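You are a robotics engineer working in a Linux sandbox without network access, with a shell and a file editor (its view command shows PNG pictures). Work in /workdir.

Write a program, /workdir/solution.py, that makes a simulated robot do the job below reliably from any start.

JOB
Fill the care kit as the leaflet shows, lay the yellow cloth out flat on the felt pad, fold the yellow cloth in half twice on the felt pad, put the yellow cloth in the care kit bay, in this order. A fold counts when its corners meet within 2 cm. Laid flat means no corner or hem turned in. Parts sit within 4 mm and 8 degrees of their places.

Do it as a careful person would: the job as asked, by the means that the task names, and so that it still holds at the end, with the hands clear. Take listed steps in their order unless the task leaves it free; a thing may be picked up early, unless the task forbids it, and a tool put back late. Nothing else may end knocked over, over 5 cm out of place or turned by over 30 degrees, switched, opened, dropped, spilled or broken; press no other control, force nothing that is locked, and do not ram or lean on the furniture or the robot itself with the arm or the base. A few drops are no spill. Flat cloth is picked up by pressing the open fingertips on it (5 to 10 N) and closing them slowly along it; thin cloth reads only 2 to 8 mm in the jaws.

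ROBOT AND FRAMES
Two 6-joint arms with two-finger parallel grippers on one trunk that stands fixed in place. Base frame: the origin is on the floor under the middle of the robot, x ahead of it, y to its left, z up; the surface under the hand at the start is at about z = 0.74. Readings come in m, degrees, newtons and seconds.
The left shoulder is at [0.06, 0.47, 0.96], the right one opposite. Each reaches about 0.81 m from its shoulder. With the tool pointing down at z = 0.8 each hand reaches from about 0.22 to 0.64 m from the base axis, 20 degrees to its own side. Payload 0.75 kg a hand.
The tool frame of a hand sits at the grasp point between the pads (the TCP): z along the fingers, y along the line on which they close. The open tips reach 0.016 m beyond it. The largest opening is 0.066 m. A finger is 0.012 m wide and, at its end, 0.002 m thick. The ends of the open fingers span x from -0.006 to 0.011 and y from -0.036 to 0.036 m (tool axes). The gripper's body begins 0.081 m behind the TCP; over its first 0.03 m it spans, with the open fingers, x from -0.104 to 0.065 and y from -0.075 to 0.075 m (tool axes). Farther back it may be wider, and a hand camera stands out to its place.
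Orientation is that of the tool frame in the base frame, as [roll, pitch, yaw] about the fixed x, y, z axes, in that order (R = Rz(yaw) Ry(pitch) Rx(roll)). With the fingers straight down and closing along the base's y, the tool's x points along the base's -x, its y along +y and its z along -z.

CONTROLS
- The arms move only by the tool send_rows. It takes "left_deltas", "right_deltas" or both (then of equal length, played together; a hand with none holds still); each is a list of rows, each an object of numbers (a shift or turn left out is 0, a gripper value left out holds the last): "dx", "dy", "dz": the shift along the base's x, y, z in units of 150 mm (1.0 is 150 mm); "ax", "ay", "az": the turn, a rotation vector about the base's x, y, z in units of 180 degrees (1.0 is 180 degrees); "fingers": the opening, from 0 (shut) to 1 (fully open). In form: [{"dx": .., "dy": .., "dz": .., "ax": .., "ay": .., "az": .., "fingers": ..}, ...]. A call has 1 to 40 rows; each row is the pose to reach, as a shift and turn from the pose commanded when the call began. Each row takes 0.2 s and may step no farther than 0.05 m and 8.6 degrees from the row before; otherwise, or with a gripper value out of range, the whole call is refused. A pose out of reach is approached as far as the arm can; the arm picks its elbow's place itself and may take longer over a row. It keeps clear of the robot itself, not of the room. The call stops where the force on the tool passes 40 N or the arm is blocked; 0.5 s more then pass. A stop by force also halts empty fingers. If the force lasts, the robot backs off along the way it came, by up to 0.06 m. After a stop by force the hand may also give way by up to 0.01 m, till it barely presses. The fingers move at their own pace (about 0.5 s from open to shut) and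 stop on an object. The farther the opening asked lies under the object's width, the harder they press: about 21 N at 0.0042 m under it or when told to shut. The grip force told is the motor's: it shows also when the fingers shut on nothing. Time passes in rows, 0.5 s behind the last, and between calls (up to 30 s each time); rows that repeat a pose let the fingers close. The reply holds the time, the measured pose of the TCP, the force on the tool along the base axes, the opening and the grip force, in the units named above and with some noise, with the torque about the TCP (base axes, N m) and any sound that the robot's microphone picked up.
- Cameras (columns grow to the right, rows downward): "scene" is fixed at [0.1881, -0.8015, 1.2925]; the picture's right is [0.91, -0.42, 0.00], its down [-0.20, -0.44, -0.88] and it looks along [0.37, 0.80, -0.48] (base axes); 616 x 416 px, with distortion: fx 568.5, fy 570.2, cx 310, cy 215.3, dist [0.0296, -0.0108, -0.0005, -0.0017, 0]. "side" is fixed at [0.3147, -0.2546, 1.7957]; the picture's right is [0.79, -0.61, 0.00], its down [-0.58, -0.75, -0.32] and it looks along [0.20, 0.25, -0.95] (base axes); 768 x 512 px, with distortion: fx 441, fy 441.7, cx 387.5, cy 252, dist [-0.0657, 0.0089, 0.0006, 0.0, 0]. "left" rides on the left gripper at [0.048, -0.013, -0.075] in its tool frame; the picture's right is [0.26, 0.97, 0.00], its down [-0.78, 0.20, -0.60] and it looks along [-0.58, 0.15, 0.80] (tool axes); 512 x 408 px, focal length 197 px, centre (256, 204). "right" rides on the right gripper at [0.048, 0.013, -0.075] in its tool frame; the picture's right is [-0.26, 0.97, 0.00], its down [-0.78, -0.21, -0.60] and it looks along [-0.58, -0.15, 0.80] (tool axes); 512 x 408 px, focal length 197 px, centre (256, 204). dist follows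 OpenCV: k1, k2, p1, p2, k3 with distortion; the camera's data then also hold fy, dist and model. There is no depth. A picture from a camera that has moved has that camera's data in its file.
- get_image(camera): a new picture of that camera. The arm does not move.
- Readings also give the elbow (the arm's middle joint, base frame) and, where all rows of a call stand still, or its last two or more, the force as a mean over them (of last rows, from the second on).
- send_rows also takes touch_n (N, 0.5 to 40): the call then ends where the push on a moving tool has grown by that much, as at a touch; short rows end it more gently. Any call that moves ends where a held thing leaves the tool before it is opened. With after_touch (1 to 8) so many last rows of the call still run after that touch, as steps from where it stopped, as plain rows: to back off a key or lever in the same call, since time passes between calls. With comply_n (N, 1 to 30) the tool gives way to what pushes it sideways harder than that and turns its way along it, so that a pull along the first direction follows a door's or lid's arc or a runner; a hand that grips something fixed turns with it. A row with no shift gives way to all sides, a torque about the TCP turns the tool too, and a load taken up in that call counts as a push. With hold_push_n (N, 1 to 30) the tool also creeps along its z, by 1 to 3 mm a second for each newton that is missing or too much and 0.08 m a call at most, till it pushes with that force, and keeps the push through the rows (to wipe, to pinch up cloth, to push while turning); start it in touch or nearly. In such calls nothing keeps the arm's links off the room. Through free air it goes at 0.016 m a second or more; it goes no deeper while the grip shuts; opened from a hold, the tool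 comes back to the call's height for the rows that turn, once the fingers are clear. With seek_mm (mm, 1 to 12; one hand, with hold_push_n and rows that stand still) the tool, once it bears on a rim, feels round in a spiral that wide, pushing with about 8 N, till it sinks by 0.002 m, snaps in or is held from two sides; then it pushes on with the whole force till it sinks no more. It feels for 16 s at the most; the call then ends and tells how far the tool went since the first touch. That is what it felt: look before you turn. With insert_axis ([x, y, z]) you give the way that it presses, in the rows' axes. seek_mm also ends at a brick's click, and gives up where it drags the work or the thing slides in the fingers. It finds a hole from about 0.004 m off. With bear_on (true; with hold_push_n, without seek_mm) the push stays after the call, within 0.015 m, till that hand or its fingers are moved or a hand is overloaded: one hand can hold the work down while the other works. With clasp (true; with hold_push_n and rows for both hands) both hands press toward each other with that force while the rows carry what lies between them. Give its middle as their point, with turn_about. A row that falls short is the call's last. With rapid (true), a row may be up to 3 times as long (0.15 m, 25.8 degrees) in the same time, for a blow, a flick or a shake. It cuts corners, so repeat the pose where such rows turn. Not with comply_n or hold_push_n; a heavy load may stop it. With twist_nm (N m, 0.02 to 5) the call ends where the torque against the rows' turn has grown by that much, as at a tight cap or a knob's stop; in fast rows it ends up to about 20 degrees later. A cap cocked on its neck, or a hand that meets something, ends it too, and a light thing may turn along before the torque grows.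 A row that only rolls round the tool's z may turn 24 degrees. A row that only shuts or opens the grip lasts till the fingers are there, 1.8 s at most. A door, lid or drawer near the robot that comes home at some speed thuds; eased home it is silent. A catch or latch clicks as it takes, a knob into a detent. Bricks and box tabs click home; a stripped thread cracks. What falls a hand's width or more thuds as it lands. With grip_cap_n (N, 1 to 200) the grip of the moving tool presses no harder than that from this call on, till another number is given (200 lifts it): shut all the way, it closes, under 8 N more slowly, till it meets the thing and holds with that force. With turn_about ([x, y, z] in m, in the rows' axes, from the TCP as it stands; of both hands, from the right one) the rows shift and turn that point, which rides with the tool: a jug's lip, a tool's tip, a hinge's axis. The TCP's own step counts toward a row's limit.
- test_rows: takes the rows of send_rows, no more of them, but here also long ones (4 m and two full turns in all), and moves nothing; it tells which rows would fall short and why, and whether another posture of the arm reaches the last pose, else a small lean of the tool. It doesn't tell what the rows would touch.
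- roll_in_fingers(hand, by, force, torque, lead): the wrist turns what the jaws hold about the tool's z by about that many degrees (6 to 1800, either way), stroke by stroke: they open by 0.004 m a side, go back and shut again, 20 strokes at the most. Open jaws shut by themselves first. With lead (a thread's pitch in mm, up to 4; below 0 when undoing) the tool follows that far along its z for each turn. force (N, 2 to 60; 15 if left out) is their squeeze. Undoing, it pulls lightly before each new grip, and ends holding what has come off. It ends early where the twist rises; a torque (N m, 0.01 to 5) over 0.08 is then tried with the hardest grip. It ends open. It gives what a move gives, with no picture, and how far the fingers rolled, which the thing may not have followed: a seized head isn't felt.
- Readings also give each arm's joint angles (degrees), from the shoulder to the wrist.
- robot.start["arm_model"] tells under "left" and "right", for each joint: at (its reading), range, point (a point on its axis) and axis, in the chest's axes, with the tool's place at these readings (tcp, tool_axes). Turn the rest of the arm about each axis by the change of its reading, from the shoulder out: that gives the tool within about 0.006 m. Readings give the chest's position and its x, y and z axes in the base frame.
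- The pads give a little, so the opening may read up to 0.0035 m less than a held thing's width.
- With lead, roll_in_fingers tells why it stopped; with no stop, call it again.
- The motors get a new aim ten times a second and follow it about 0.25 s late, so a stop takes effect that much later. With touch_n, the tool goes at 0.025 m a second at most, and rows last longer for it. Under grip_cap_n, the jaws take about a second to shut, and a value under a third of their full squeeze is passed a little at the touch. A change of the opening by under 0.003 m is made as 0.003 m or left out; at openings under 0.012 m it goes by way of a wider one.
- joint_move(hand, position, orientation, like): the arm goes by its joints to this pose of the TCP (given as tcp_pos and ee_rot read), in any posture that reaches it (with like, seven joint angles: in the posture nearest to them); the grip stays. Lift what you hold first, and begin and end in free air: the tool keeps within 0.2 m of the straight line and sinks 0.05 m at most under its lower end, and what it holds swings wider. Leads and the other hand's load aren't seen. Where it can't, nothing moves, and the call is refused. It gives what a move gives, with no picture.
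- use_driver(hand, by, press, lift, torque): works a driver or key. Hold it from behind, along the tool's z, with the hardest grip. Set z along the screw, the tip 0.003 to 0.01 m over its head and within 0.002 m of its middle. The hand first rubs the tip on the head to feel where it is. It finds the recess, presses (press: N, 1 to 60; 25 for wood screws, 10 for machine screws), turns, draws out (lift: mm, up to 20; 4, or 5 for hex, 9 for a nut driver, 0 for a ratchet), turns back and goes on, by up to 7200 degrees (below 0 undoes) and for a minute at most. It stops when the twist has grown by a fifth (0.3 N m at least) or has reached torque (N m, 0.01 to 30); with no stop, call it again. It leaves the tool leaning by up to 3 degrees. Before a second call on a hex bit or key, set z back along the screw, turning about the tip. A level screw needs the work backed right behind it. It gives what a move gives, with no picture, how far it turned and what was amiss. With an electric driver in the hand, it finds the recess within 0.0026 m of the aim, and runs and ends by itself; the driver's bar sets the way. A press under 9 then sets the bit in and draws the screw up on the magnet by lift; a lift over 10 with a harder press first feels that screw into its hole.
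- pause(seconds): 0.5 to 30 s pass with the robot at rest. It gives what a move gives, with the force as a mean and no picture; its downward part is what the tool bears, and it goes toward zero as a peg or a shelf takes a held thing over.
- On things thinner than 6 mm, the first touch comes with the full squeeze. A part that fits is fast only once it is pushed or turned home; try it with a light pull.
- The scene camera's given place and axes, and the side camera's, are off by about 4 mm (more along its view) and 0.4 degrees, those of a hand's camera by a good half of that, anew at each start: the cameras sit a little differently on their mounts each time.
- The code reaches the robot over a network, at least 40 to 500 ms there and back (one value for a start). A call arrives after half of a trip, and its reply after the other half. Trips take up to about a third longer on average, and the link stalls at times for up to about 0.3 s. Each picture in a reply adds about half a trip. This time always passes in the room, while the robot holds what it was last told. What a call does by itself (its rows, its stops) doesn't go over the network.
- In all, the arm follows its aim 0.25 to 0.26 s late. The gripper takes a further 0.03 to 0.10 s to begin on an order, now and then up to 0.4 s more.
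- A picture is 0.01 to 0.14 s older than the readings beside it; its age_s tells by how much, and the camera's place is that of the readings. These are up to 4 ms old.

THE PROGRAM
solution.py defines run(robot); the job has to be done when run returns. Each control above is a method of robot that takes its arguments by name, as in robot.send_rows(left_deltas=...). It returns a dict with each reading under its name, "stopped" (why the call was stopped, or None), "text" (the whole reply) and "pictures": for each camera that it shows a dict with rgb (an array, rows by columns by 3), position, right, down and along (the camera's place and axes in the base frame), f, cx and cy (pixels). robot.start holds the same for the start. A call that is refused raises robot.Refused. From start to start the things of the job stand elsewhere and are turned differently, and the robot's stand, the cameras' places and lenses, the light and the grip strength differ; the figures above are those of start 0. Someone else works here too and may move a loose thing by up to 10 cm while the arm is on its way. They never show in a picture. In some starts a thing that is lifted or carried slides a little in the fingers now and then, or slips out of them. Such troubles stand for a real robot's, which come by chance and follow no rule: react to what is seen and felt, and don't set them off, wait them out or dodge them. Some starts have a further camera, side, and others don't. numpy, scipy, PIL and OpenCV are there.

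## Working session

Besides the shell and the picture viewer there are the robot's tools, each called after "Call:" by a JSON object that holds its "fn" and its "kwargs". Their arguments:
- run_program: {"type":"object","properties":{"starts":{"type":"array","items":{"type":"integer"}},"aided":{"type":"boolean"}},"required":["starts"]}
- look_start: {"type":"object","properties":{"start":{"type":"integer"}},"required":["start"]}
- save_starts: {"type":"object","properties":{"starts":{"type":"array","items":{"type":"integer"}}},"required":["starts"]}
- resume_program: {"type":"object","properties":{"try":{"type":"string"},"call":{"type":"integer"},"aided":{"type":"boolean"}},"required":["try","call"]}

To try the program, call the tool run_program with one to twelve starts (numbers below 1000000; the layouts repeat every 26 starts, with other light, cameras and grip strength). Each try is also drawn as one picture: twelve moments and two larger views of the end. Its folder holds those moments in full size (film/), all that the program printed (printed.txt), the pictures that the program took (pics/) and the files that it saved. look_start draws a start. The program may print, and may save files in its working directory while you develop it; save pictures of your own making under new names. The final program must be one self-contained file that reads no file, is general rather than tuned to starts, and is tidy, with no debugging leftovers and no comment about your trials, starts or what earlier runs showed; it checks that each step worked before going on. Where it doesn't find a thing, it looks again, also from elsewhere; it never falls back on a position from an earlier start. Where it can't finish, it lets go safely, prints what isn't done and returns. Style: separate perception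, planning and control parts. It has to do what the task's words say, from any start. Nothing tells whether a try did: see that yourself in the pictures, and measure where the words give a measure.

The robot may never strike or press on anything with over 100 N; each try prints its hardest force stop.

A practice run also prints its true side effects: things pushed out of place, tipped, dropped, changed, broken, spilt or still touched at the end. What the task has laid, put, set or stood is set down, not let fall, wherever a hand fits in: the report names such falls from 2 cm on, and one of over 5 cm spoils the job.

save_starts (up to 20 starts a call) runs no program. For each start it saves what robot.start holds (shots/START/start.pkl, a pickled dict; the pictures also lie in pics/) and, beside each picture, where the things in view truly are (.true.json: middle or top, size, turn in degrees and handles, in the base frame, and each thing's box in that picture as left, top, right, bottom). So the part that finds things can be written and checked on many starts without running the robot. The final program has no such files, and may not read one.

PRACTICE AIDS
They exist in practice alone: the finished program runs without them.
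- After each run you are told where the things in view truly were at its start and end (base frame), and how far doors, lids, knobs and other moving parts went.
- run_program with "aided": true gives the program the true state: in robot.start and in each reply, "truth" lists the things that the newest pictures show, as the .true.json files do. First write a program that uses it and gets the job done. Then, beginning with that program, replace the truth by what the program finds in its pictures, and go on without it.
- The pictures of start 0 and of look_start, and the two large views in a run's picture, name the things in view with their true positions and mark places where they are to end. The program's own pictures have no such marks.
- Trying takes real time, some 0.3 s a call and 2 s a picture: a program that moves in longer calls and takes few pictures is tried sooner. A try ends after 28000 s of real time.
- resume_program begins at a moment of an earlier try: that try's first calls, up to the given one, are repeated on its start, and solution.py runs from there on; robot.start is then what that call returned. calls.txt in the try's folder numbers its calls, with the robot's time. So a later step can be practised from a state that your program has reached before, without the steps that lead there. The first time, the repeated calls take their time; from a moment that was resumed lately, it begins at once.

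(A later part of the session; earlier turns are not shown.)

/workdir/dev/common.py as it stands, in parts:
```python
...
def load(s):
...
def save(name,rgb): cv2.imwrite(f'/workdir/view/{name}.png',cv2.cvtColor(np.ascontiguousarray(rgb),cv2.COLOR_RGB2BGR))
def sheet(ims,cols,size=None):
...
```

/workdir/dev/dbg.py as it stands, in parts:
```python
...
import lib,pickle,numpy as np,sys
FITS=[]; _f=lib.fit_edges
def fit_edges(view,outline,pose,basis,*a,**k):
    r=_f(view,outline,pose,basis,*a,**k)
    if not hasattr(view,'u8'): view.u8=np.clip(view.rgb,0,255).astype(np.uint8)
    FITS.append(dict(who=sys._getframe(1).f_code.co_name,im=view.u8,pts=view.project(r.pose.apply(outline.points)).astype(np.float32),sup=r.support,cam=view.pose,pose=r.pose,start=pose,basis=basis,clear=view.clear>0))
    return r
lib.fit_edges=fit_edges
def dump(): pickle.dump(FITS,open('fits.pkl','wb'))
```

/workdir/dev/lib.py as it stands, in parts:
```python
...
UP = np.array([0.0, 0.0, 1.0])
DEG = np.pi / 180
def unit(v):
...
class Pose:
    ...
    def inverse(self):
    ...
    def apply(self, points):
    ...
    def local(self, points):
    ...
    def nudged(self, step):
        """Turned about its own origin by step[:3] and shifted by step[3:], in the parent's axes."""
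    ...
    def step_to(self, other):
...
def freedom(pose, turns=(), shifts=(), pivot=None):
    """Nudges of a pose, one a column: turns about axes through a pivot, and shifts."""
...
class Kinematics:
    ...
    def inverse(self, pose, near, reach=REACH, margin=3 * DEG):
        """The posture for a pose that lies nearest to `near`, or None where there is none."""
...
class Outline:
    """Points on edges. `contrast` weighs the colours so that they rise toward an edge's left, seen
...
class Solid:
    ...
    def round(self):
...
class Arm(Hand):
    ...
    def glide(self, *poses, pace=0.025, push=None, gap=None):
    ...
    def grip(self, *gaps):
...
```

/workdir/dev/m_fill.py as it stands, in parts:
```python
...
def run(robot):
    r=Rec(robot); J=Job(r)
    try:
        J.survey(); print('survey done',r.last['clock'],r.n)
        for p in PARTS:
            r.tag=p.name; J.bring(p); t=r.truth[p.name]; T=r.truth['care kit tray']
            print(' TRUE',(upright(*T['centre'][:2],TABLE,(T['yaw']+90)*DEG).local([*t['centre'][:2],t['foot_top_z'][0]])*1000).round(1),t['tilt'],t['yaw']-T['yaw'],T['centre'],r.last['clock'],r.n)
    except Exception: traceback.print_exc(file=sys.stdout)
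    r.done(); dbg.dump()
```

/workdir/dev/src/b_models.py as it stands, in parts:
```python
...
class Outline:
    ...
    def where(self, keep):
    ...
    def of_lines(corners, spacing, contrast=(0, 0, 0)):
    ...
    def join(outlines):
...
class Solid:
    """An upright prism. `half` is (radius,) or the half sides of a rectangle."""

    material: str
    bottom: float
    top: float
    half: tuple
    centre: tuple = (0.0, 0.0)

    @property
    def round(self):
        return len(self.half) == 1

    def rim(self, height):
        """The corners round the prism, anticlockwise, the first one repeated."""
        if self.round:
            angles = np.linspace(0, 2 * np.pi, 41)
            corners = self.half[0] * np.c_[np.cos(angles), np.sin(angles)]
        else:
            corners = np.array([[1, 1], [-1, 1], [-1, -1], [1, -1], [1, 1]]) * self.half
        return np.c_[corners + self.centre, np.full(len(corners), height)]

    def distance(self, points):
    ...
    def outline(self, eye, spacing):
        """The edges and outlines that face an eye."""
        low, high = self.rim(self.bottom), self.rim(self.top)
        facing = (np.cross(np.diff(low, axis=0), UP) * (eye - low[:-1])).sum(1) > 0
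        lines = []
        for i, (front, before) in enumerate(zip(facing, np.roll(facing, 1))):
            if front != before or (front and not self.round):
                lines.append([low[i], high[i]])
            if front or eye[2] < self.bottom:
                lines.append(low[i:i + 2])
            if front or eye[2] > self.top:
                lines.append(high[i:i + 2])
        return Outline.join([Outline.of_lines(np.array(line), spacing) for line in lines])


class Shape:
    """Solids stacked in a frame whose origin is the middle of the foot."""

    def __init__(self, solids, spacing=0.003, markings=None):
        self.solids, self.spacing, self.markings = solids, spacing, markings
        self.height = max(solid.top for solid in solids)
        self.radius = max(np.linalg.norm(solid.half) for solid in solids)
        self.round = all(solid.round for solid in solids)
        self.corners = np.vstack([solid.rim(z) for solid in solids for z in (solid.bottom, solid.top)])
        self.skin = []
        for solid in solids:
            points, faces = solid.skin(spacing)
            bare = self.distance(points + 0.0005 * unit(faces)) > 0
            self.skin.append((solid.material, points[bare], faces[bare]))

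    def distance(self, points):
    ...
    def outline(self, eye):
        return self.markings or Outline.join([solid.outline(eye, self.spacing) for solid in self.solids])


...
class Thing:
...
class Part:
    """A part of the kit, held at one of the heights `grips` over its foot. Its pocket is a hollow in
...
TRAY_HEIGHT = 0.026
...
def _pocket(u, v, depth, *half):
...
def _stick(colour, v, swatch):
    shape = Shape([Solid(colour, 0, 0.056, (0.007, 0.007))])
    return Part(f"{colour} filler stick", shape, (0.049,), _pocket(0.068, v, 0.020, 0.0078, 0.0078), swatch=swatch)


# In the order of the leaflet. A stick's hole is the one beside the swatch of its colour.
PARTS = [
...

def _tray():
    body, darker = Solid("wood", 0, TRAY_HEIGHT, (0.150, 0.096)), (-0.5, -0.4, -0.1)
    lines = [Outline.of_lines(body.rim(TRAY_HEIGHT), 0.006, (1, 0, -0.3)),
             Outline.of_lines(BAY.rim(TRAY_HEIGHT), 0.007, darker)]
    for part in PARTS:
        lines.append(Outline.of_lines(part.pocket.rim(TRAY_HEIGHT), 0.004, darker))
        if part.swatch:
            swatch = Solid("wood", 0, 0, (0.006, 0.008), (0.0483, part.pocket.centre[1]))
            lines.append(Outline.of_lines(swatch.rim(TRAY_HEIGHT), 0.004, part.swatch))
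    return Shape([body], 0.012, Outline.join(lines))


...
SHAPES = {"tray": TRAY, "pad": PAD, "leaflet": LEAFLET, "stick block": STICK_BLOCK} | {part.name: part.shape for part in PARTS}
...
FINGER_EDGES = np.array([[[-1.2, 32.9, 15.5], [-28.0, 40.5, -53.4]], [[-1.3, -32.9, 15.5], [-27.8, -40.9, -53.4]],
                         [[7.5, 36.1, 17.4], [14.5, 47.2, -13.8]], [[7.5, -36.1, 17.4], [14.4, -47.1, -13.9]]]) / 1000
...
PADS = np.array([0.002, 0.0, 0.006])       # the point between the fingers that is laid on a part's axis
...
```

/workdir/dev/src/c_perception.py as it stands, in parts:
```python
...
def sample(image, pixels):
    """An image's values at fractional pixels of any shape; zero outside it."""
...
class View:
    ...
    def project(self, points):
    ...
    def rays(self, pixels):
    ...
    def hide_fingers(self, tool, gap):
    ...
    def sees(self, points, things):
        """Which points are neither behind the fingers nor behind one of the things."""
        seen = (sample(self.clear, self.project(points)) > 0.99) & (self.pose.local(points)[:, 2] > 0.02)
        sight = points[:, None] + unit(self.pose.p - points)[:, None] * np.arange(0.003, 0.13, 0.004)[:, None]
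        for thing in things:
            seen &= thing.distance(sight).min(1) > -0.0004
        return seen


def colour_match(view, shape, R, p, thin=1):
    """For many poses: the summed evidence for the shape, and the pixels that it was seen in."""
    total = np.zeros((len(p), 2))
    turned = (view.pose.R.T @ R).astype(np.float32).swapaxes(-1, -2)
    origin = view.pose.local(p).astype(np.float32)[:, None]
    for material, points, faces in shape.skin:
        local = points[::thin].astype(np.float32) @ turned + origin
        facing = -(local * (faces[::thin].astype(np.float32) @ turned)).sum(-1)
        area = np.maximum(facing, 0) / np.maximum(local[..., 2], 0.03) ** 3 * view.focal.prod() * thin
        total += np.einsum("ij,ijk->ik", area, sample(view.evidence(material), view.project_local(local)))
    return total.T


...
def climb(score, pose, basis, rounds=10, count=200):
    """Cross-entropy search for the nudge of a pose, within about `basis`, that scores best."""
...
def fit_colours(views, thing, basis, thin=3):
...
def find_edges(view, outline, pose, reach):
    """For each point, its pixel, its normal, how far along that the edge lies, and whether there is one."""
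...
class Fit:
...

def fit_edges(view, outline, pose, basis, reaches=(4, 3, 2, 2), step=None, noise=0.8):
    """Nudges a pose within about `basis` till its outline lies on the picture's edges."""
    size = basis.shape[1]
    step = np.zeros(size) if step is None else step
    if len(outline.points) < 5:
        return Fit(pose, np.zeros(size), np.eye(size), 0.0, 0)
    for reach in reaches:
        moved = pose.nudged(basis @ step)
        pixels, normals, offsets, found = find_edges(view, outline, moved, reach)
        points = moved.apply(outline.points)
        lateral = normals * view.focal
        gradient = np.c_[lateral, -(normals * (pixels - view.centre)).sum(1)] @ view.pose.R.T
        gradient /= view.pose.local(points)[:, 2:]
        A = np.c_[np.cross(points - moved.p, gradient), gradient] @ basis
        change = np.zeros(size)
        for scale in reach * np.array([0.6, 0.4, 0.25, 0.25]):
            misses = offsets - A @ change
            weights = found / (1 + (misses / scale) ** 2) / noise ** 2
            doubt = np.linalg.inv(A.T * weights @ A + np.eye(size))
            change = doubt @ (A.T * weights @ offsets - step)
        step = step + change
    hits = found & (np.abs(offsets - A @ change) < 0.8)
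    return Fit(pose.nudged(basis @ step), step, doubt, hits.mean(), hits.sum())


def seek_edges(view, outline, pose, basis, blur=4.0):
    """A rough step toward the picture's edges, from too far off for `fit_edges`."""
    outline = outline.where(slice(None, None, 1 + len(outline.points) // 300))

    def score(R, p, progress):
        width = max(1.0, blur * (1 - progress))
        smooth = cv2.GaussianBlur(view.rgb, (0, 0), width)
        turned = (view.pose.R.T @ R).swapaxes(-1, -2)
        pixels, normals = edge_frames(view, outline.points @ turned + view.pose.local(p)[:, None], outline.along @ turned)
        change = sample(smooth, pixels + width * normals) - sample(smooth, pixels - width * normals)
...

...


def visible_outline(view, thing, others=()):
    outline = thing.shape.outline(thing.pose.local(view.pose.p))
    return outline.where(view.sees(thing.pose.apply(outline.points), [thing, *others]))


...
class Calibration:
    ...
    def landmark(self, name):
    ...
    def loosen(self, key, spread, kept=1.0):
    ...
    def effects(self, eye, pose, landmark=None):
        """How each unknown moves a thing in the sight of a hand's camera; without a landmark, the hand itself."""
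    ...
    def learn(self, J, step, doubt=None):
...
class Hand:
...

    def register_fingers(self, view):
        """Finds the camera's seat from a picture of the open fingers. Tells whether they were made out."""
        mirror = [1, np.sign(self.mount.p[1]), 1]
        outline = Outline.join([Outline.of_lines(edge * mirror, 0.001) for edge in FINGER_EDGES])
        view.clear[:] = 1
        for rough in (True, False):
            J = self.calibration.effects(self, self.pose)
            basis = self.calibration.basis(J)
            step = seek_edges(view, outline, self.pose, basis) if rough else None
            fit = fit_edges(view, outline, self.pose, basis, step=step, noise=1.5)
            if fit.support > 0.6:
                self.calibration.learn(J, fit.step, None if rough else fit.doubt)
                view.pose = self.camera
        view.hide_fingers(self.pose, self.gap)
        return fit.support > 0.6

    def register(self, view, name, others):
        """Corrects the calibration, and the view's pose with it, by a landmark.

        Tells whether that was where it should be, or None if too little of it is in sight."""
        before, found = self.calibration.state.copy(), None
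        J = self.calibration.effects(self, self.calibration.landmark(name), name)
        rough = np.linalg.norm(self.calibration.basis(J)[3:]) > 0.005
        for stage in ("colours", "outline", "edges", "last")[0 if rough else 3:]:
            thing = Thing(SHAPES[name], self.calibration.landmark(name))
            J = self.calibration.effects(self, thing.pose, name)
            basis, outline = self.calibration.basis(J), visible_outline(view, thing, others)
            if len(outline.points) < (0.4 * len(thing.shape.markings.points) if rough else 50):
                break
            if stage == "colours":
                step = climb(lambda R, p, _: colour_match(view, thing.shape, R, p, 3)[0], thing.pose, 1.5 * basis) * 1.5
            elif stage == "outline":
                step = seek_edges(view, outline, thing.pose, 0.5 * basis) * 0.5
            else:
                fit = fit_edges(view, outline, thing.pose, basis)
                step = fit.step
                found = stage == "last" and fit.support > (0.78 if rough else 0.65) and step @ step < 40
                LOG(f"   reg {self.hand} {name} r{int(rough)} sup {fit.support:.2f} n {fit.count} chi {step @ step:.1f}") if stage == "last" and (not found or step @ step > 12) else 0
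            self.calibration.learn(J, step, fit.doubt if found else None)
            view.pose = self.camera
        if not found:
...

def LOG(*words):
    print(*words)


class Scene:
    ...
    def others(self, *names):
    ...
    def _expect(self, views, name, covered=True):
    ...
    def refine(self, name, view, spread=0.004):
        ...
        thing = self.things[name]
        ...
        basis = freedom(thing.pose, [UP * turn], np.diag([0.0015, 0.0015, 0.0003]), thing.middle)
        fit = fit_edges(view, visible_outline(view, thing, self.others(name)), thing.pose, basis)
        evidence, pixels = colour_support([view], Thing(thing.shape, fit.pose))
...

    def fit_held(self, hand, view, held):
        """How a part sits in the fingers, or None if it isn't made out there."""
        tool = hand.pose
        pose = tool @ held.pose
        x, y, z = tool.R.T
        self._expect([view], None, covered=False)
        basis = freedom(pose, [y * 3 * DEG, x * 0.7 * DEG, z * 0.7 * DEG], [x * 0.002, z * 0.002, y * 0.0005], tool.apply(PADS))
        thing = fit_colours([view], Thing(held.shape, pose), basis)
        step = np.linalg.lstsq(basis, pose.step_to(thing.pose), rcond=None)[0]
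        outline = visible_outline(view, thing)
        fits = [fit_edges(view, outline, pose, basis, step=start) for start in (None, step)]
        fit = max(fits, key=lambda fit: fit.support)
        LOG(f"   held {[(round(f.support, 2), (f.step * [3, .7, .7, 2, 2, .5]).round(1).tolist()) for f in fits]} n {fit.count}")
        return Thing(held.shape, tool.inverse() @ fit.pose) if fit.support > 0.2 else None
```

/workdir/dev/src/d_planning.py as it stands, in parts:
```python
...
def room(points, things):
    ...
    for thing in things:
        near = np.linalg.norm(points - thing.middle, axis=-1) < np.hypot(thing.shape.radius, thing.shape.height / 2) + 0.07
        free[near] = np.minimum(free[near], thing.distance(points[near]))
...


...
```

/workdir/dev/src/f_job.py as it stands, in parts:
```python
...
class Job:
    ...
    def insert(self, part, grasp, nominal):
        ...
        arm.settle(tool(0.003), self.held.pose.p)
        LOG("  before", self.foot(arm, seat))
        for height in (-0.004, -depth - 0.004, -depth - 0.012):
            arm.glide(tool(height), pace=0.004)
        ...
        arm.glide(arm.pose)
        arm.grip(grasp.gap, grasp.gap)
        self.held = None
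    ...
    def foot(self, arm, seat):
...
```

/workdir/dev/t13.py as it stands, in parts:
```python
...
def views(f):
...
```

View /workdir/view/a.png

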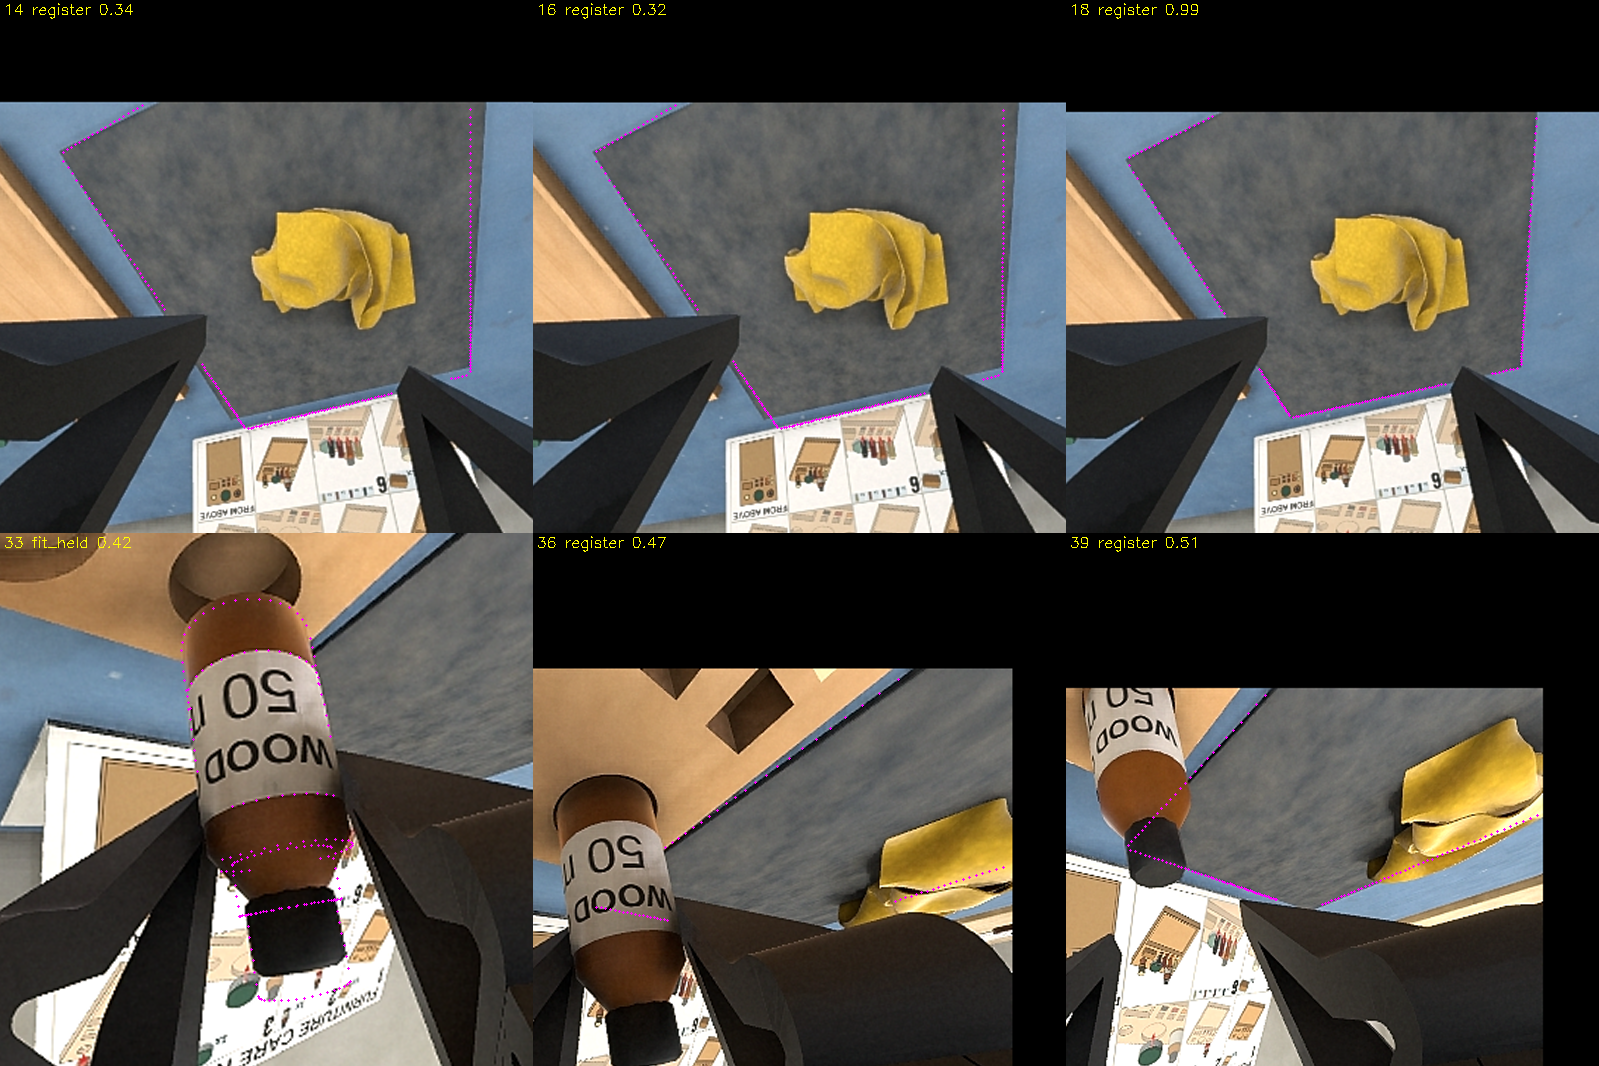

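```bash
cd /workdir/dev; python - <<'EOF'
from common import *; import lib
F=pickle.load(open('/workdir/runs/020_start7/fits.pkl','rb'))
ims=[]
for k in (31,48,62,78,88,102):
    im0=F[k]['im']; im=cv2.resize(im0,None,fx=2,fy=2,interpolation=cv2.INTER_CUBIC); seen=0
    for f in F:
        if f['im'] is im0:
            if f['who']=='fit_held':
                seen+=1
                if seen>1: continue
            for u in f['pts']*2+.5: cv2.circle(im,(int(round(u[0])),int(round(u[1]))),1,(255,0,255) if f['who']=='register' else (0,255,0),-1)
    ims.append(im[:600,250:783])
save('a',sheet(ims,3))
EOF
```

```text
(no output)
```

View /workdir/view/a.png

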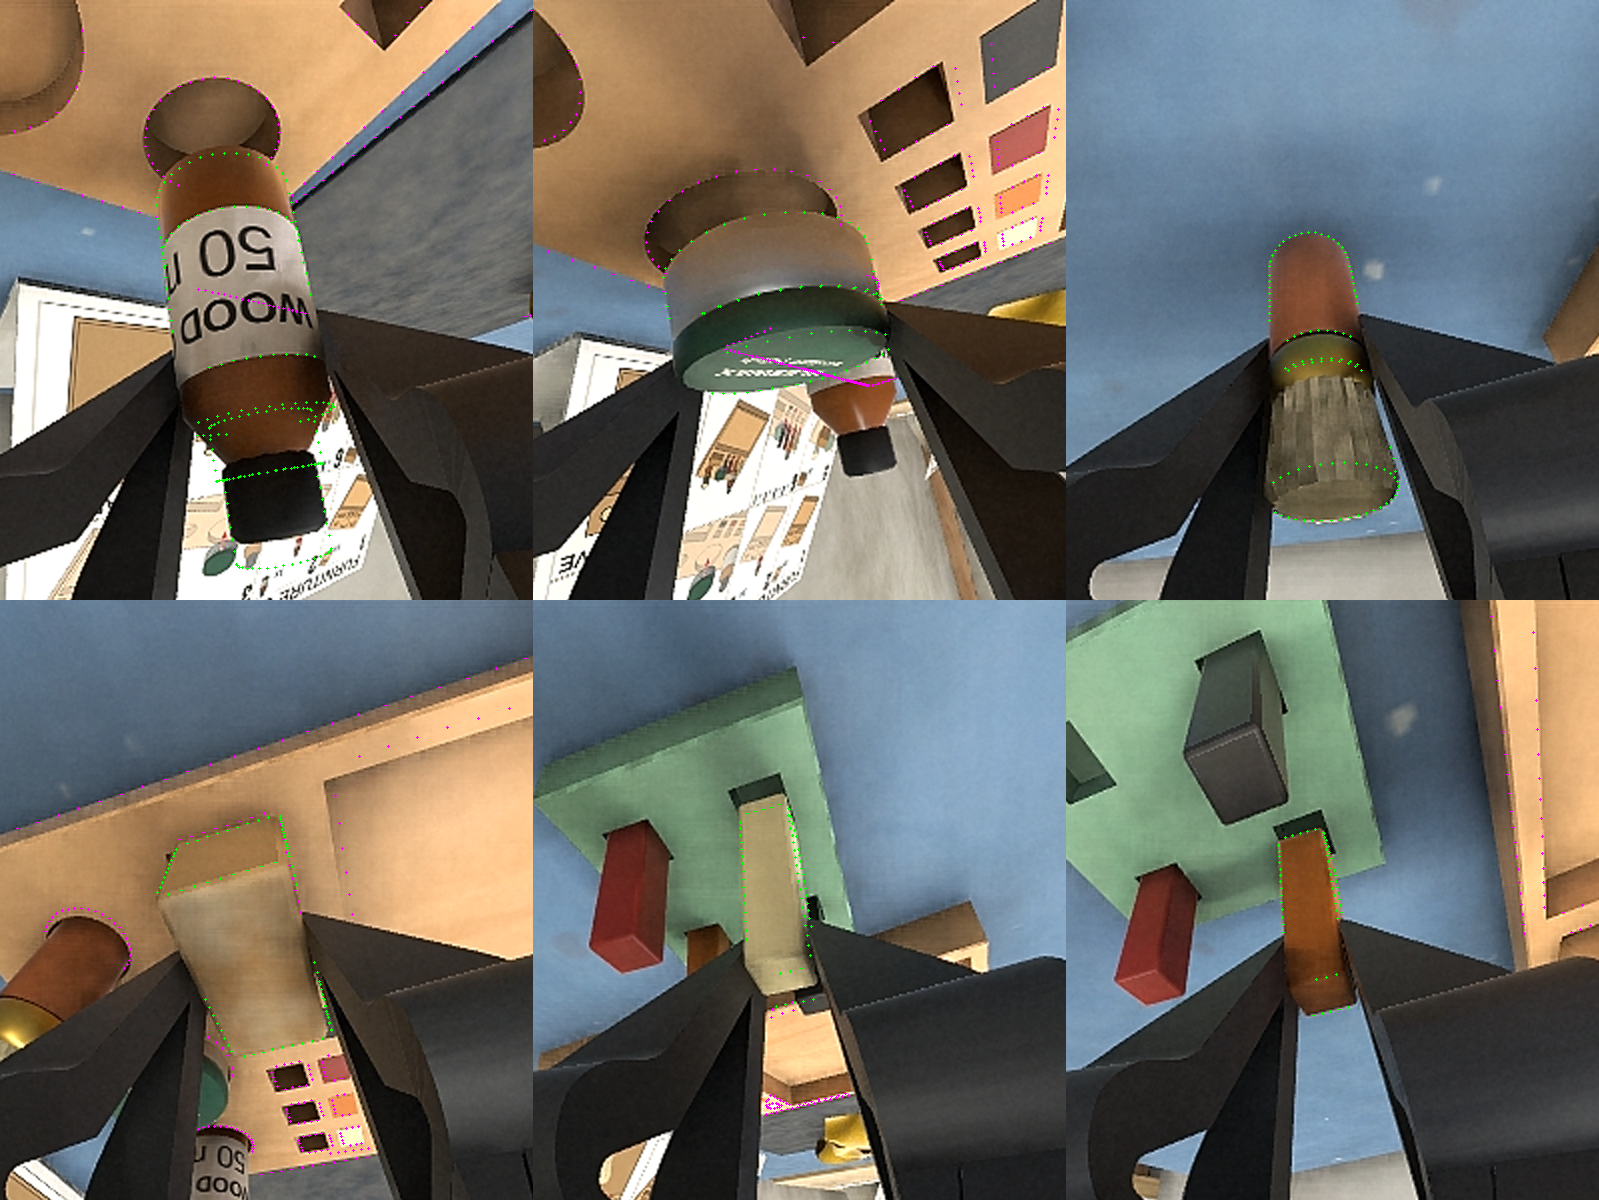

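```bash
cd /workdir/dev; cat > t19.py <<'EOF'
from off import *
from scipy.optimize import least_squares
import sys
class V(View):
    def __init__(s,f): s.pose=f['cam']; s.focal=np.array([197.,197]); s.centre=np.array([255.5,203.5]); s.rgb=f['im'].astype(np.float32); s.clear=f['clear'].astype(np.float32)
# rims: (z,r,full), sides: (r,z0,z1)
MOD={'bottle':(dict(R=17,rf=16.5,l0=13,l1=46,rc=10.3,c0=68,c1=86,rt=9.8),lambda m:([(0,m['rf'],0),(m['l0'],m['R'],0),(m['l1'],m['R'],0),(m['c0'],m['rc'],0),(m['c1'],m['rt'],1)],[(m['R'],2,52),(m['rc'],70,84)]),['c1']),
'tin':(dict(R=25,rf=24.7,l0=15,rl=25.5,h=24,rt=25),lambda m:([(0,m['rf'],0),(m['l0'],m['rl'],0),(m['h'],m['rt'],1)],[(m['R'],2,13),(m['rl'],17,22)]),[]),
'dauber':(dict(R=12,rf=11.7,l0=40,h=73,rt=13),lambda m:([(0,m['rf'],0),(m['l0'],m['R'],0),(m['h'],m['rt'],1)],[(m['R'],2,38)]),['h'])}
def outline(fn,m,eye):
    rims,sides=fn(m); P=[];A=[]; az=np.arctan2(eye[1],eye[0]); d=np.hypot(*eye[:2])
    for z,r,full in rims:
        a=az+(np.linspace(-np.pi,np.pi,40,endpoint=False) if full and eye[2]>z/1000 else np.linspace(-1.15,1.15,21))
        P.append(np.c_[r*np.cos(a),r*np.sin(a),0*a+z]/1000); A.append(np.c_[-np.sin(a),np.cos(a),0*a])
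    for r,z0,z1 in sides:
        for sg in(1,-1):
            a=az+sg*np.arccos(r/1000/d); z=np.linspace(z0,z1,int((z1-z0)/2)+1); P.append(np.c_[0*z+r*np.cos(a),0*z+r*np.sin(a),z]/1000); A.append(np.tile(UP,(len(z),1)))
    P=np.vstack(P); return Outline(P,np.vstack(A),0*P)
def collect(runs):
    out={k:[] for k in('bottle','tin','dauber')}
    for r in runs:
        F=pickle.load(open(r+'/fits.pkl','rb')); k=-1; last=None
        for f in F:
            if f['who']=='refine': k+=1
            if f['who'] in('refine','fit_held') and k<3 and f['im'] is not last: out[list(out)[k]].append(f); last=f['im']
    return out
D=collect(glob.glob('/workdir/runs/'+sys.argv[1])); ims=[]
for name,fs in D.items():
    m0,fn,fixed=MOD[name]; keys=[k for k in m0 if k not in fixed]; fs=[f for j,f in enumerate(fs) if j%4<2]; views=[V(f) for f in fs]
    base=[f['pose'] if f['who']=='refine' else f['start'] for f in fs]
    B=[freedom(b,np.eye(3)[:2]*.1*DEG,np.diag([.003,.003,.0005])) if f['who']=='refine' else freedom(b,np.eye(3)[:2]*1*DEG,np.eye(3)*.002,b.apply(UP*.04)) for b,f in zip(base,fs)]
    x=np.r_[[m0[k] for k in keys],np.zeros(5*len(fs))]; n=len(keys)
    def geo(x,j):
        pose=base[j].nudged(B[j]@x[n+5*j:n+5*j+5]); return outline(fn,{**m0,**dict(zip(keys,x))},base[j].local(views[j].pose.p)),pose
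    for reach in(7,5,4,3,2,2):
        C=[]
        for j,v in enumerate(views):
            o,pose=geo(x,j); px,nr,off,ok=find_edges(v,o,pose,reach); C.append((px+nr*off[:,None],nr,ok&(sample(v.clear,px)>.99)))
        def res(x):
            r=[x[n:]*3,(x[:n]-[m0[k] for k in keys])/1.5]
            for j,v in enumerate(views):
                o,pose=geo(x,j); t,nr,ok=C[j]; e=((v.project(pose.apply(o.points))-t)*nr).sum(1)[ok]; s=reach/4; r.append(np.sign(e)*s*np.sqrt(np.log1p((e/s)**2))/.5)
            return np.concatenate(r)
        x=least_squares(res,x,max_nfev=15).x
    print(name,dict(zip(keys,x[:n].round(2).tolist()))); print((x[n:].reshape(-1,5)*[[.1,.1,3,3,.5] if f['who']=='refine' else [1,1,2,2,2] for f in fs]).round(1))
    for j,v in list(enumerate(views))[:2]:
        o,pose=geo(x,j); p=v.project(pose.apply(o.points)); S=520; c=(p.min(0)+p.max(0))/2; r=max(np.ptp(p,axis=0))/2*1.15+8; k=S/(2*r)
        im=cv2.warpAffine(fs[j]['im'],np.float32([[k,0,S/2-k*c[0]],[0,k,S/2-k*c[1]]]),(S,S),flags=cv2.INTER_CUBIC)
        for u in (p-c)*k+S/2: cv2.circle(im,(int(round(u[0])),int(round(u[1]))),1,(0,255,0),-1)
        ims.append(im)
save('a',sheet(ims[::2]+ims[1::2],3))
EOF
python t19.py '020*'
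```

```text
bottle {'R': 17.42, 'rf': 17.02, 'l0': 16.62, 'l1': 43.97, 'rc': 10.4, 'c0': 69.79, 'rt': 8.85}
[[-0.  -0.  -1.7  0.  -0.4]
 [ 0.1 -0.3 -2.  -0.3  0.5]]
tin {'R': 25.23, 'rf': 24.86, 'l0': 15.62, 'rl': 24.7, 'h': 23.28, 'rt': 24.17}
[[-0.  -0.  -0.2 -0.8 -0.1]
 [-0.1 -0.2 -0.  -0.7 -0.4]]
dauber {'R': 12.12, 'rf': 11.67, 'l0': 37.5, 'rt': 11.64}
[[-0.  -0.  -0.3 -0.1 -0. ]
 [ 0.1  0.6  1.3  0.   0.8]]
```

View /workdir/view/a.png

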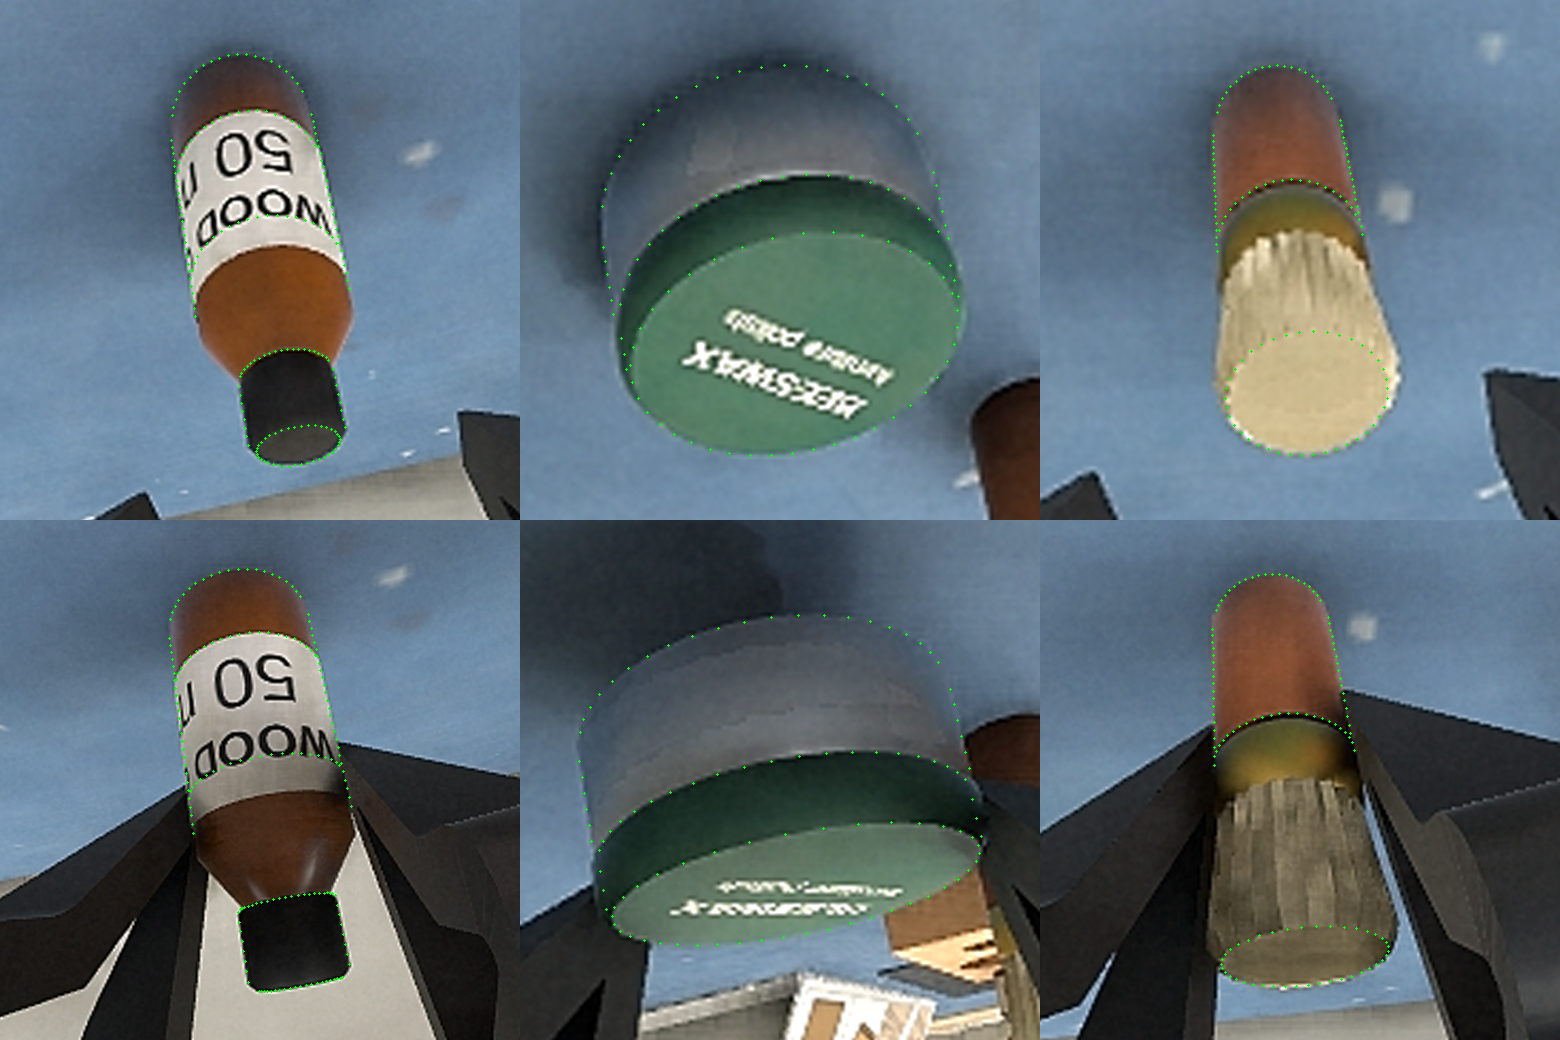

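```bash
cd /workdir/dev; sed -i 's/R=17,rf=16.5,l0=13,l1=46,rc=10.3,c0=68,c1=86,rt=9.8/R=17.1,rf=16.7,l0=16.5,l1=49.5,rc=10.3,c0=69.5,c1=86,rt=9/; s/for reach in(7,5,4,3,2,2)/for reach in(6,4,3,2,2)/' t19.py; python t19.py '020*'
```

```text
bottle {'R': 17.42, 'rf': 16.97, 'l0': 16.64, 'l1': 51.41, 'rc': 10.41, 'c0': 69.75, 'rt': 8.85}
[[-0.  -0.  -1.8  0.  -0.4]
 [ 0.1 -0.  -2.  -0.3  0.5]]
tin {'R': 25.21, 'rf': 24.88, 'l0': 15.6, 'rl': 24.66, 'h': 23.27, 'rt': 24.18}
[[-0.  -0.  -0.2 -0.7 -0.1]
 [-0.1 -0.2 -0.  -0.8 -0.4]]
dauber {'R': 12.12, 'rf': 11.65, 'l0': 37.52, 'rt': 11.67}
[[-0.  -0.  -0.3 -0.1 -0. ]
 [ 0.1  0.6  1.2 -0.   0.8]]
```

```bash
cd /workdir/dev; python - <<'EOF'
p='src/b_models.py'; s=open(p).read()
s=s.replace('''    """An upright prism. `half` is (radius,) or the half sides of a rectangle."""
''','''    """An upright prism. `half` is (radius,) or the half sides of a rectangle. Its lower and upper rims
    show as edges, set in by their bevels, unless those are None."""
''')
s=s.replace('''    centre: tuple = (0.0, 0.0)

''','''    centre: tuple = (0.0, 0.0)
    bevels: tuple = (0.0003, 0.0003)

''',1)
s=s.replace('''    def rim(self, height):''','''    def rim(self, height, inset=0.0):''')
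s=s.replace('''            corners = self.half[0] * np.c_[np.cos(angles), np.sin(angles)]
        else:
            corners = np.array([[1, 1], [-1, 1], [-1, -1], [1, -1], [1, 1]]) * self.half
        return np.c_[corners + self.centre,''','''            corners = np.c_[np.cos(angles), np.sin(angles)]
        else:
            corners = np.array([[1, 1], [-1, 1], [-1, -1], [1, -1], [1, 1]])
        return np.c_[corners * np.subtract(self.half, inset) + self.centre,''')
a=s.index('        low, high = self.rim(self.bottom), self.rim(self.top)'); b=s.index('class Shape')
s=s[:a]+'''        inset = 0.0 if self.round else self.bevels[0]
        low, high = self.rim(self.bottom + 0.001, inset), self.rim(self.top - 0.001, inset)
        facing = (np.cross(np.diff(low, axis=0), UP) * (eye - low[:-1])).sum(1) > 0
        sides = (facing != np.roll(facing, 1)) | (facing & (not self.round))
        lines = [np.array([low[i], high[i]]) for i in np.flatnonzero(sides) if any(self.bevels)]
        for height, bevel, whole in zip((self.bottom, self.top), self.bevels, (eye[2] < self.bottom, eye[2] > self.top)):
            if bevel is not None:
                rim = self.rim(height, bevel)
                lines += [rim[i:i + 2] for i in np.flatnonzero(facing | whole)]
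        return [Outline.of_lines(line, spacing) for line in lines]


'''+s[b:]
s=s.replace("Outline.join([solid.outline(eye, self.spacing) for solid in self.solids])","Outline.join([line for solid in self.solids for line in solid.outline(eye, 0.0012)])")
s=s.replace("self.solids, self.spacing, self.markings = solids, spacing, markings","self.solids, self.markings = solids, markings")
a=s.index('# In the order of the leaflet'); b=s.index('def _tray')
s=s[:a]+'''def _turned(*layers):
    """A round shape from layers of (material, top, radius, lower bevel, upper bevel), in millimetres."""
    solids, bottom = [], 0.0
    for material, top, radius, *bevels in layers:
        bevels = tuple(None if bevel is None else bevel / 1000 for bevel in bevels)
        solids.append(Solid(material, bottom, top / 1000, (radius / 1000,), bevels=bevels))
        bottom = top / 1000
    return Shape(solids)


# In the order of the leaflet. A stick's hole is the one beside the swatch of its colour.
PARTS = [
    Part("small oil bottle",
         _turned(("amber", 16.5, 17.2, 0.4, None), ("label", 51.2, 17.3, 0.01, 0.01), ("amber", 59, 17.1, None, None),
                 ("amber", 69.5, 13, None, None), ("black", 86, 10.4, 0.2, 1.5)),
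         (0.047, 0.079), _pocket(0.116, 0.062, 0.014, 0.0179)),
    Part("beeswax tin", _turned(("steel", 15.6, 25.2, 0.3, None), ("lid", 23.4, 25.2, 0.2, 0.9)),
         (0.023,), _pocket(0.116, 0.002, 0.009, 0.026)),
    Part("round wax dauber",
         _turned(("handle", 37.7, 12.1, 0.4, 0.01), ("brass", 48, 12.2, None, None), ("bristle", 73, 12.6, None, 0.9)),
         (0.040, 0.062), _pocket(0.116, -0.060, 0.014, 0.01285)),
    Part("cork rubbing block", Shape([Solid("cork", 0, 0.032, (0.025, 0.014))]),
         (0.028,), _pocket(0.064, -0.056, 0.014, 0.015, 0.026), turn=np.pi / 2),
    _stick("cream", 0.074, (0, 0.5, 0.5)),
    _stick("orange", 0.047, (0, -0.3, -0.7)),
    _stick("red", 0.020, (0, -0.8, -0.2)),
    _stick("black", -0.007, (-0.7, -0.3, 0)),
]


'''+s[b:]
s=s.replace("_pocket(0.068, v, 0.020,","_pocket(0.068, v, 0.014,")
s=s.replace("body.rim(TRAY_HEIGHT), 0.006","body.rim(TRAY_HEIGHT), 0.004").replace("BAY.rim(TRAY_HEIGHT), 0.007","BAY.rim(TRAY_HEIGHT), 0.004").replace("part.pocket.rim(TRAY_HEIGHT), 0.004","part.pocket.rim(TRAY_HEIGHT), 0.0015").replace("swatch.rim(TRAY_HEIGHT), 0.004","swatch.rim(TRAY_HEIGHT), 0.002")
open(p,'w').write(s)

p='src/c_perception.py'; s=open(p).read()
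a=s.index('        sight = points[:, None]'); b=s.index('def colour_match')
s=s[:a]+'''        rays, lengths = unit(self.pose.p - points), np.linalg.norm(self.pose.p - points, axis=1)
        for thing in things:
            nearest = ((thing.middle - points) * rays).sum(1)
            near = seen & (np.linalg.norm(points + nearest[:, None] * rays - thing.middle, axis=1) < thing.shape.extent)
            ends = np.clip(nearest[near, None] + [-thing.shape.extent, thing.shape.extent], 0.003, lengths[near, None])
            sight = points[near, None] + np.linspace(*ends.T, 24, axis=1)[..., None] * rays[near, None]
            seen[near] = thing.distance(sight).min(1, initial=1) > -0.0004
        return seen


'''+s[b:]
a=s.index('def fit_edges'); b=s.index('def seek_edges')
s=s[:a]+'''def fit_edges(view, outline, pose, basis, step=None, noise=1.0):
    """Nudges a pose within about `basis` till its outline lies on the picture's nearest edges."""
    size = basis.shape[1]
    step = np.zeros(size) if step is None else step
    if len(outline.points) < 5:
        return Fit(pose, np.zeros(size), np.eye(size), 0.0, 0)
    for reach in (5, 3, 2, 2):
        moved = pose.nudged(basis @ step)
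        pixels, normals, offsets, found = find_edges(view, outline, moved, reach)
        points = moved.apply(outline.points)
        depths = view.pose.local(points)[:, 2]
        slack = 0.7 + 0.00022 * view.focal[0] / depths
        gradient = np.c_[normals * view.focal, -(normals * (pixels - view.centre)).sum(1)] @ view.pose.R.T / depths[:, None]
        A = np.c_[np.cross(points - moved.p, gradient), gradient] @ basis
        change = np.zeros(size)
        for scale in reach * np.array([0.6, 0.4, 0.25, 0.25]):
            misses = (offsets - A @ change) / slack
            weights = found / (1 + (misses / scale) ** 2) / (noise * slack) ** 2
            doubt = np.linalg.inv(A.T * weights @ A + np.eye(size))
            change = doubt @ (A.T * weights @ offsets - step)
        step = step + change
    hits = found & (np.abs(offsets - A @ change) < slack)
    return Fit(pose.nudged(basis @ step), step, doubt, hits.mean(), hits.sum())


'''+s[b:]
s=s.replace('''def visible_outline(view, thing, others=()):
    outline = thing.shape.outline(thing.pose.local(view.pose.p))
    return outline.where(view.sees(thing.pose.apply(outline.points), [thing, *others]))
''','''def fit_outline(view, outline, pose, basis, noise=1.0):
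    """Fits an outline to the nearest edges, or to farther ones where those suit it better."""
    fits = [fit_edges(view, outline, pose, basis, noise=noise)]
    if fits[0].support < 0.88 and len(outline.points) >= 5:
        fits.append(fit_edges(view, outline, pose, basis, seek_edges(view, outline, pose, basis), noise))
    return max(fits, key=lambda fit: fit.support - 0.004 * fit.step @ fit.step)


def visible_outline(view, thing, others=()):
    """The part of a thing's outline that is in sight, thinned to a few pixels, and its share of the whole."""
    outline = thing.shape.outline(thing.pose.local(view.pose.p))
    cells = np.round(view.project(thing.pose.apply(outline.points)) / 4)
    outline = outline.where(np.unique(cells, axis=0, return_index=True)[1])
    seen = view.sees(thing.pose.apply(outline.points), [thing, *others])
    return outline.where(seen), seen.mean()
''')
a=s.index('    def register_fingers'); b=s.index('def LOG')
s=s[:a]+'''    def register_fingers(self, view):
        """Finds the camera's seat from a picture of the open fingers. Tells whether they were made out."""
        mirror = [1, np.sign(self.mount.p[1]), 1]
        outline = Outline.join([Outline.of_lines(edge * mirror, 0.001) for edge in FINGER_EDGES])
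        view.clear[:] = 1
        for last in (False, True):
            J = self.calibration.effects(self, self.pose)
            fit = fit_outline(view, outline, self.pose, self.calibration.basis(J), noise=1.2)
            if fit.support > 0.7:
                self.calibration.learn(J, fit.step, fit.doubt if last else None)
                view.pose = self.camera
        view.hide_fingers(self.pose, self.gap)
        return fit.support > 0.7

    def register(self, view, name, others):
        """Corrects the calibration, and the view's pose with it, by a landmark.

        Tells whether that was where it should be, or None if too little of it is in sight."""
        before, found = self.calibration.state.copy(), None
        J = self.calibration.effects(self, self.calibration.landmark(name), name)
        rough = np.linalg.norm(self.calibration.basis(J)[3:]) > 0.006
        for stage in ("colours", "outline", "last")[0 if rough else 2:]:
            thing = Thing(SHAPES[name], self.calibration.landmark(name))
            J = self.calibration.effects(self, thing.pose, name)
            basis, (outline, share) = self.calibration.basis(J), visible_outline(view, thing, others)
            if len(outline.points) < 50 or share < (0.4 if rough or name == "pad" else 0):
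                break
            if stage == "colours":
                step = climb(lambda R, p, _: colour_match(view, thing.shape, R, p, 3)[0], thing.pose, 1.5 * basis) * 1.5
            elif stage == "outline":
                step = fit_edges(view, outline, thing.pose, basis, seek_edges(view, outline, thing.pose, basis / 2) / 2).step
            else:
                fit = fit_outline(view, outline, thing.pose, basis)
                step, found = fit.step, fit.support > (0.78 if rough else 0.68) and fit.step @ fit.step < 50
                LOG(f"   reg {self.hand} {name} r{int(rough)} sup {fit.support:.2f} n {fit.count} chi {step @ step:.1f}") if not found or step @ step > 12 or fit.support < .8 else 0
            self.calibration.learn(J, step, fit.doubt if found else None)
            view.pose = self.camera
        if not found:
            self.calibration.state = before
            view.pose = self.camera
        return found


'''+s[b:]
s=s.replace("fit = fit_edges(view, visible_outline(view, thing, self.others(name)), thing.pose, basis)","fit = fit_outline(view, visible_outline(view, thing, self.others(name))[0], thing.pose, basis)")
a=s.index('    def fit_held')
s=s[:a]+'''    def fit_held(self, hand, view, held):
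        """How a part sits in the fingers, or None if it isn't made out there."""
        tool = hand.pose
        x, y, z = tool.R.T
        pose, fits = tool @ held.pose, []
        self._expect([view], None, covered=False)
        for slip in (0, 1):
            if slip:
                pose = fit_colours([view], Thing(held.shape, pose), freedom(
                    pose, [y * 8 * DEG], [x * 0.004, z * 0.004], tool.apply(PADS))).pose
            turn, shift = (3 * DEG, 0.002) if slip else (0.8 * DEG, 0.0008)
            basis = freedom(pose, [y * turn, x * 0.6 * DEG, z * 0.6 * DEG], [x * shift, z * shift, y * 0.0005], tool.apply(PADS))
            fits.append(fit_outline(view, visible_outline(view, Thing(held.shape, pose))[0], pose, basis, noise=1.5))
        LOG(f"   held {[(round(float(f.support), 2), (held.pose.step_to(tool.inverse() @ f.pose) * [57, 57, 57, 1000, 1000, 1000]).round(1).tolist()) for f in fits]} n {fits[0].count}")
        fit = fits[int(fits[1].support > fits[0].support + 0.1)]
        return Thing(held.shape, tool.inverse() @ fit.pose) if fit.support > 0.3 else None
'''
open(p,'w').write(s)
p='src/b_models.py'; s=open(p).read()
s=s.replace("        self.round = all(","        self.extent = np.hypot(self.radius, self.height / 2)\n        self.round = all(")
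open(p,'w').write(s)
p='src/d_planning.py'; s=open(p).read()
s=s.replace("np.hypot(thing.shape.radius, thing.shape.height / 2)","thing.shape.extent")
open(p,'w').write(s)
p='src/f_job.py'; s=open(p).read()
a=s.index('        for height in (-0.004'); b=s.index('        arm.grip(grasp.gap, grasp.gap)')
s=s[:a]+'''        arm.glide(tool(-0.005), pace=0.004)
        LOG("  down", self.foot(arm, seat) + [0, 0, 1000 * (0.005 - depth)])
        arm.glide(tool(-depth), pace=0.004)
        LOG("  down", self.foot(arm, seat))
        arm.glide(tool(-depth - 0.001), pace=0.004, push=-1.5 * UP)
        LOG("  push", self.foot(arm, seat))
        self.calibration.loosen("tray", [0.2 * DEG, 0.0007, 0.0007])
'''+s[b:]
s=s.replace('LOG("  before", self.foot(arm, seat))','LOG("  before", self.foot(arm, seat) - [0, 0, 1000 * (depth + 0.003)])')
open(p,'w').write(s)
EOF
sed -i "s/who=sys._getframe(1).f_code.co_name/who=sys._getframe(2).f_code.co_name/; s/_f=lib.fit_edges/_f=lib.fit_outline/; s/^def fit_edges/def fit_outline/; s/^lib.fit_edges=fit_edges/lib.fit_outline=fit_outline/; s/_getframe(2)/_getframe(1)/" dbg.py
python - <<'EOF'
p='/workdir/dev/src/c_perception.py'; s=open(p).read()
s=s.replace('''def LOG(*words):
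    print(*words)''','''def LOG(*words):
    print(*words, file=open("log.txt", "a"))''')
open(p,'w').write(s)
s=open('/workdir/dev/m_fill.py').read()
s=s.replace("print(' TRUE'","LOG(' TRUE'")
open('/workdir/dev/m_fill.py','w').write(s)
EOF
python build.py m_fill.py; python -c "import lib"
```

```text
(no output)
```

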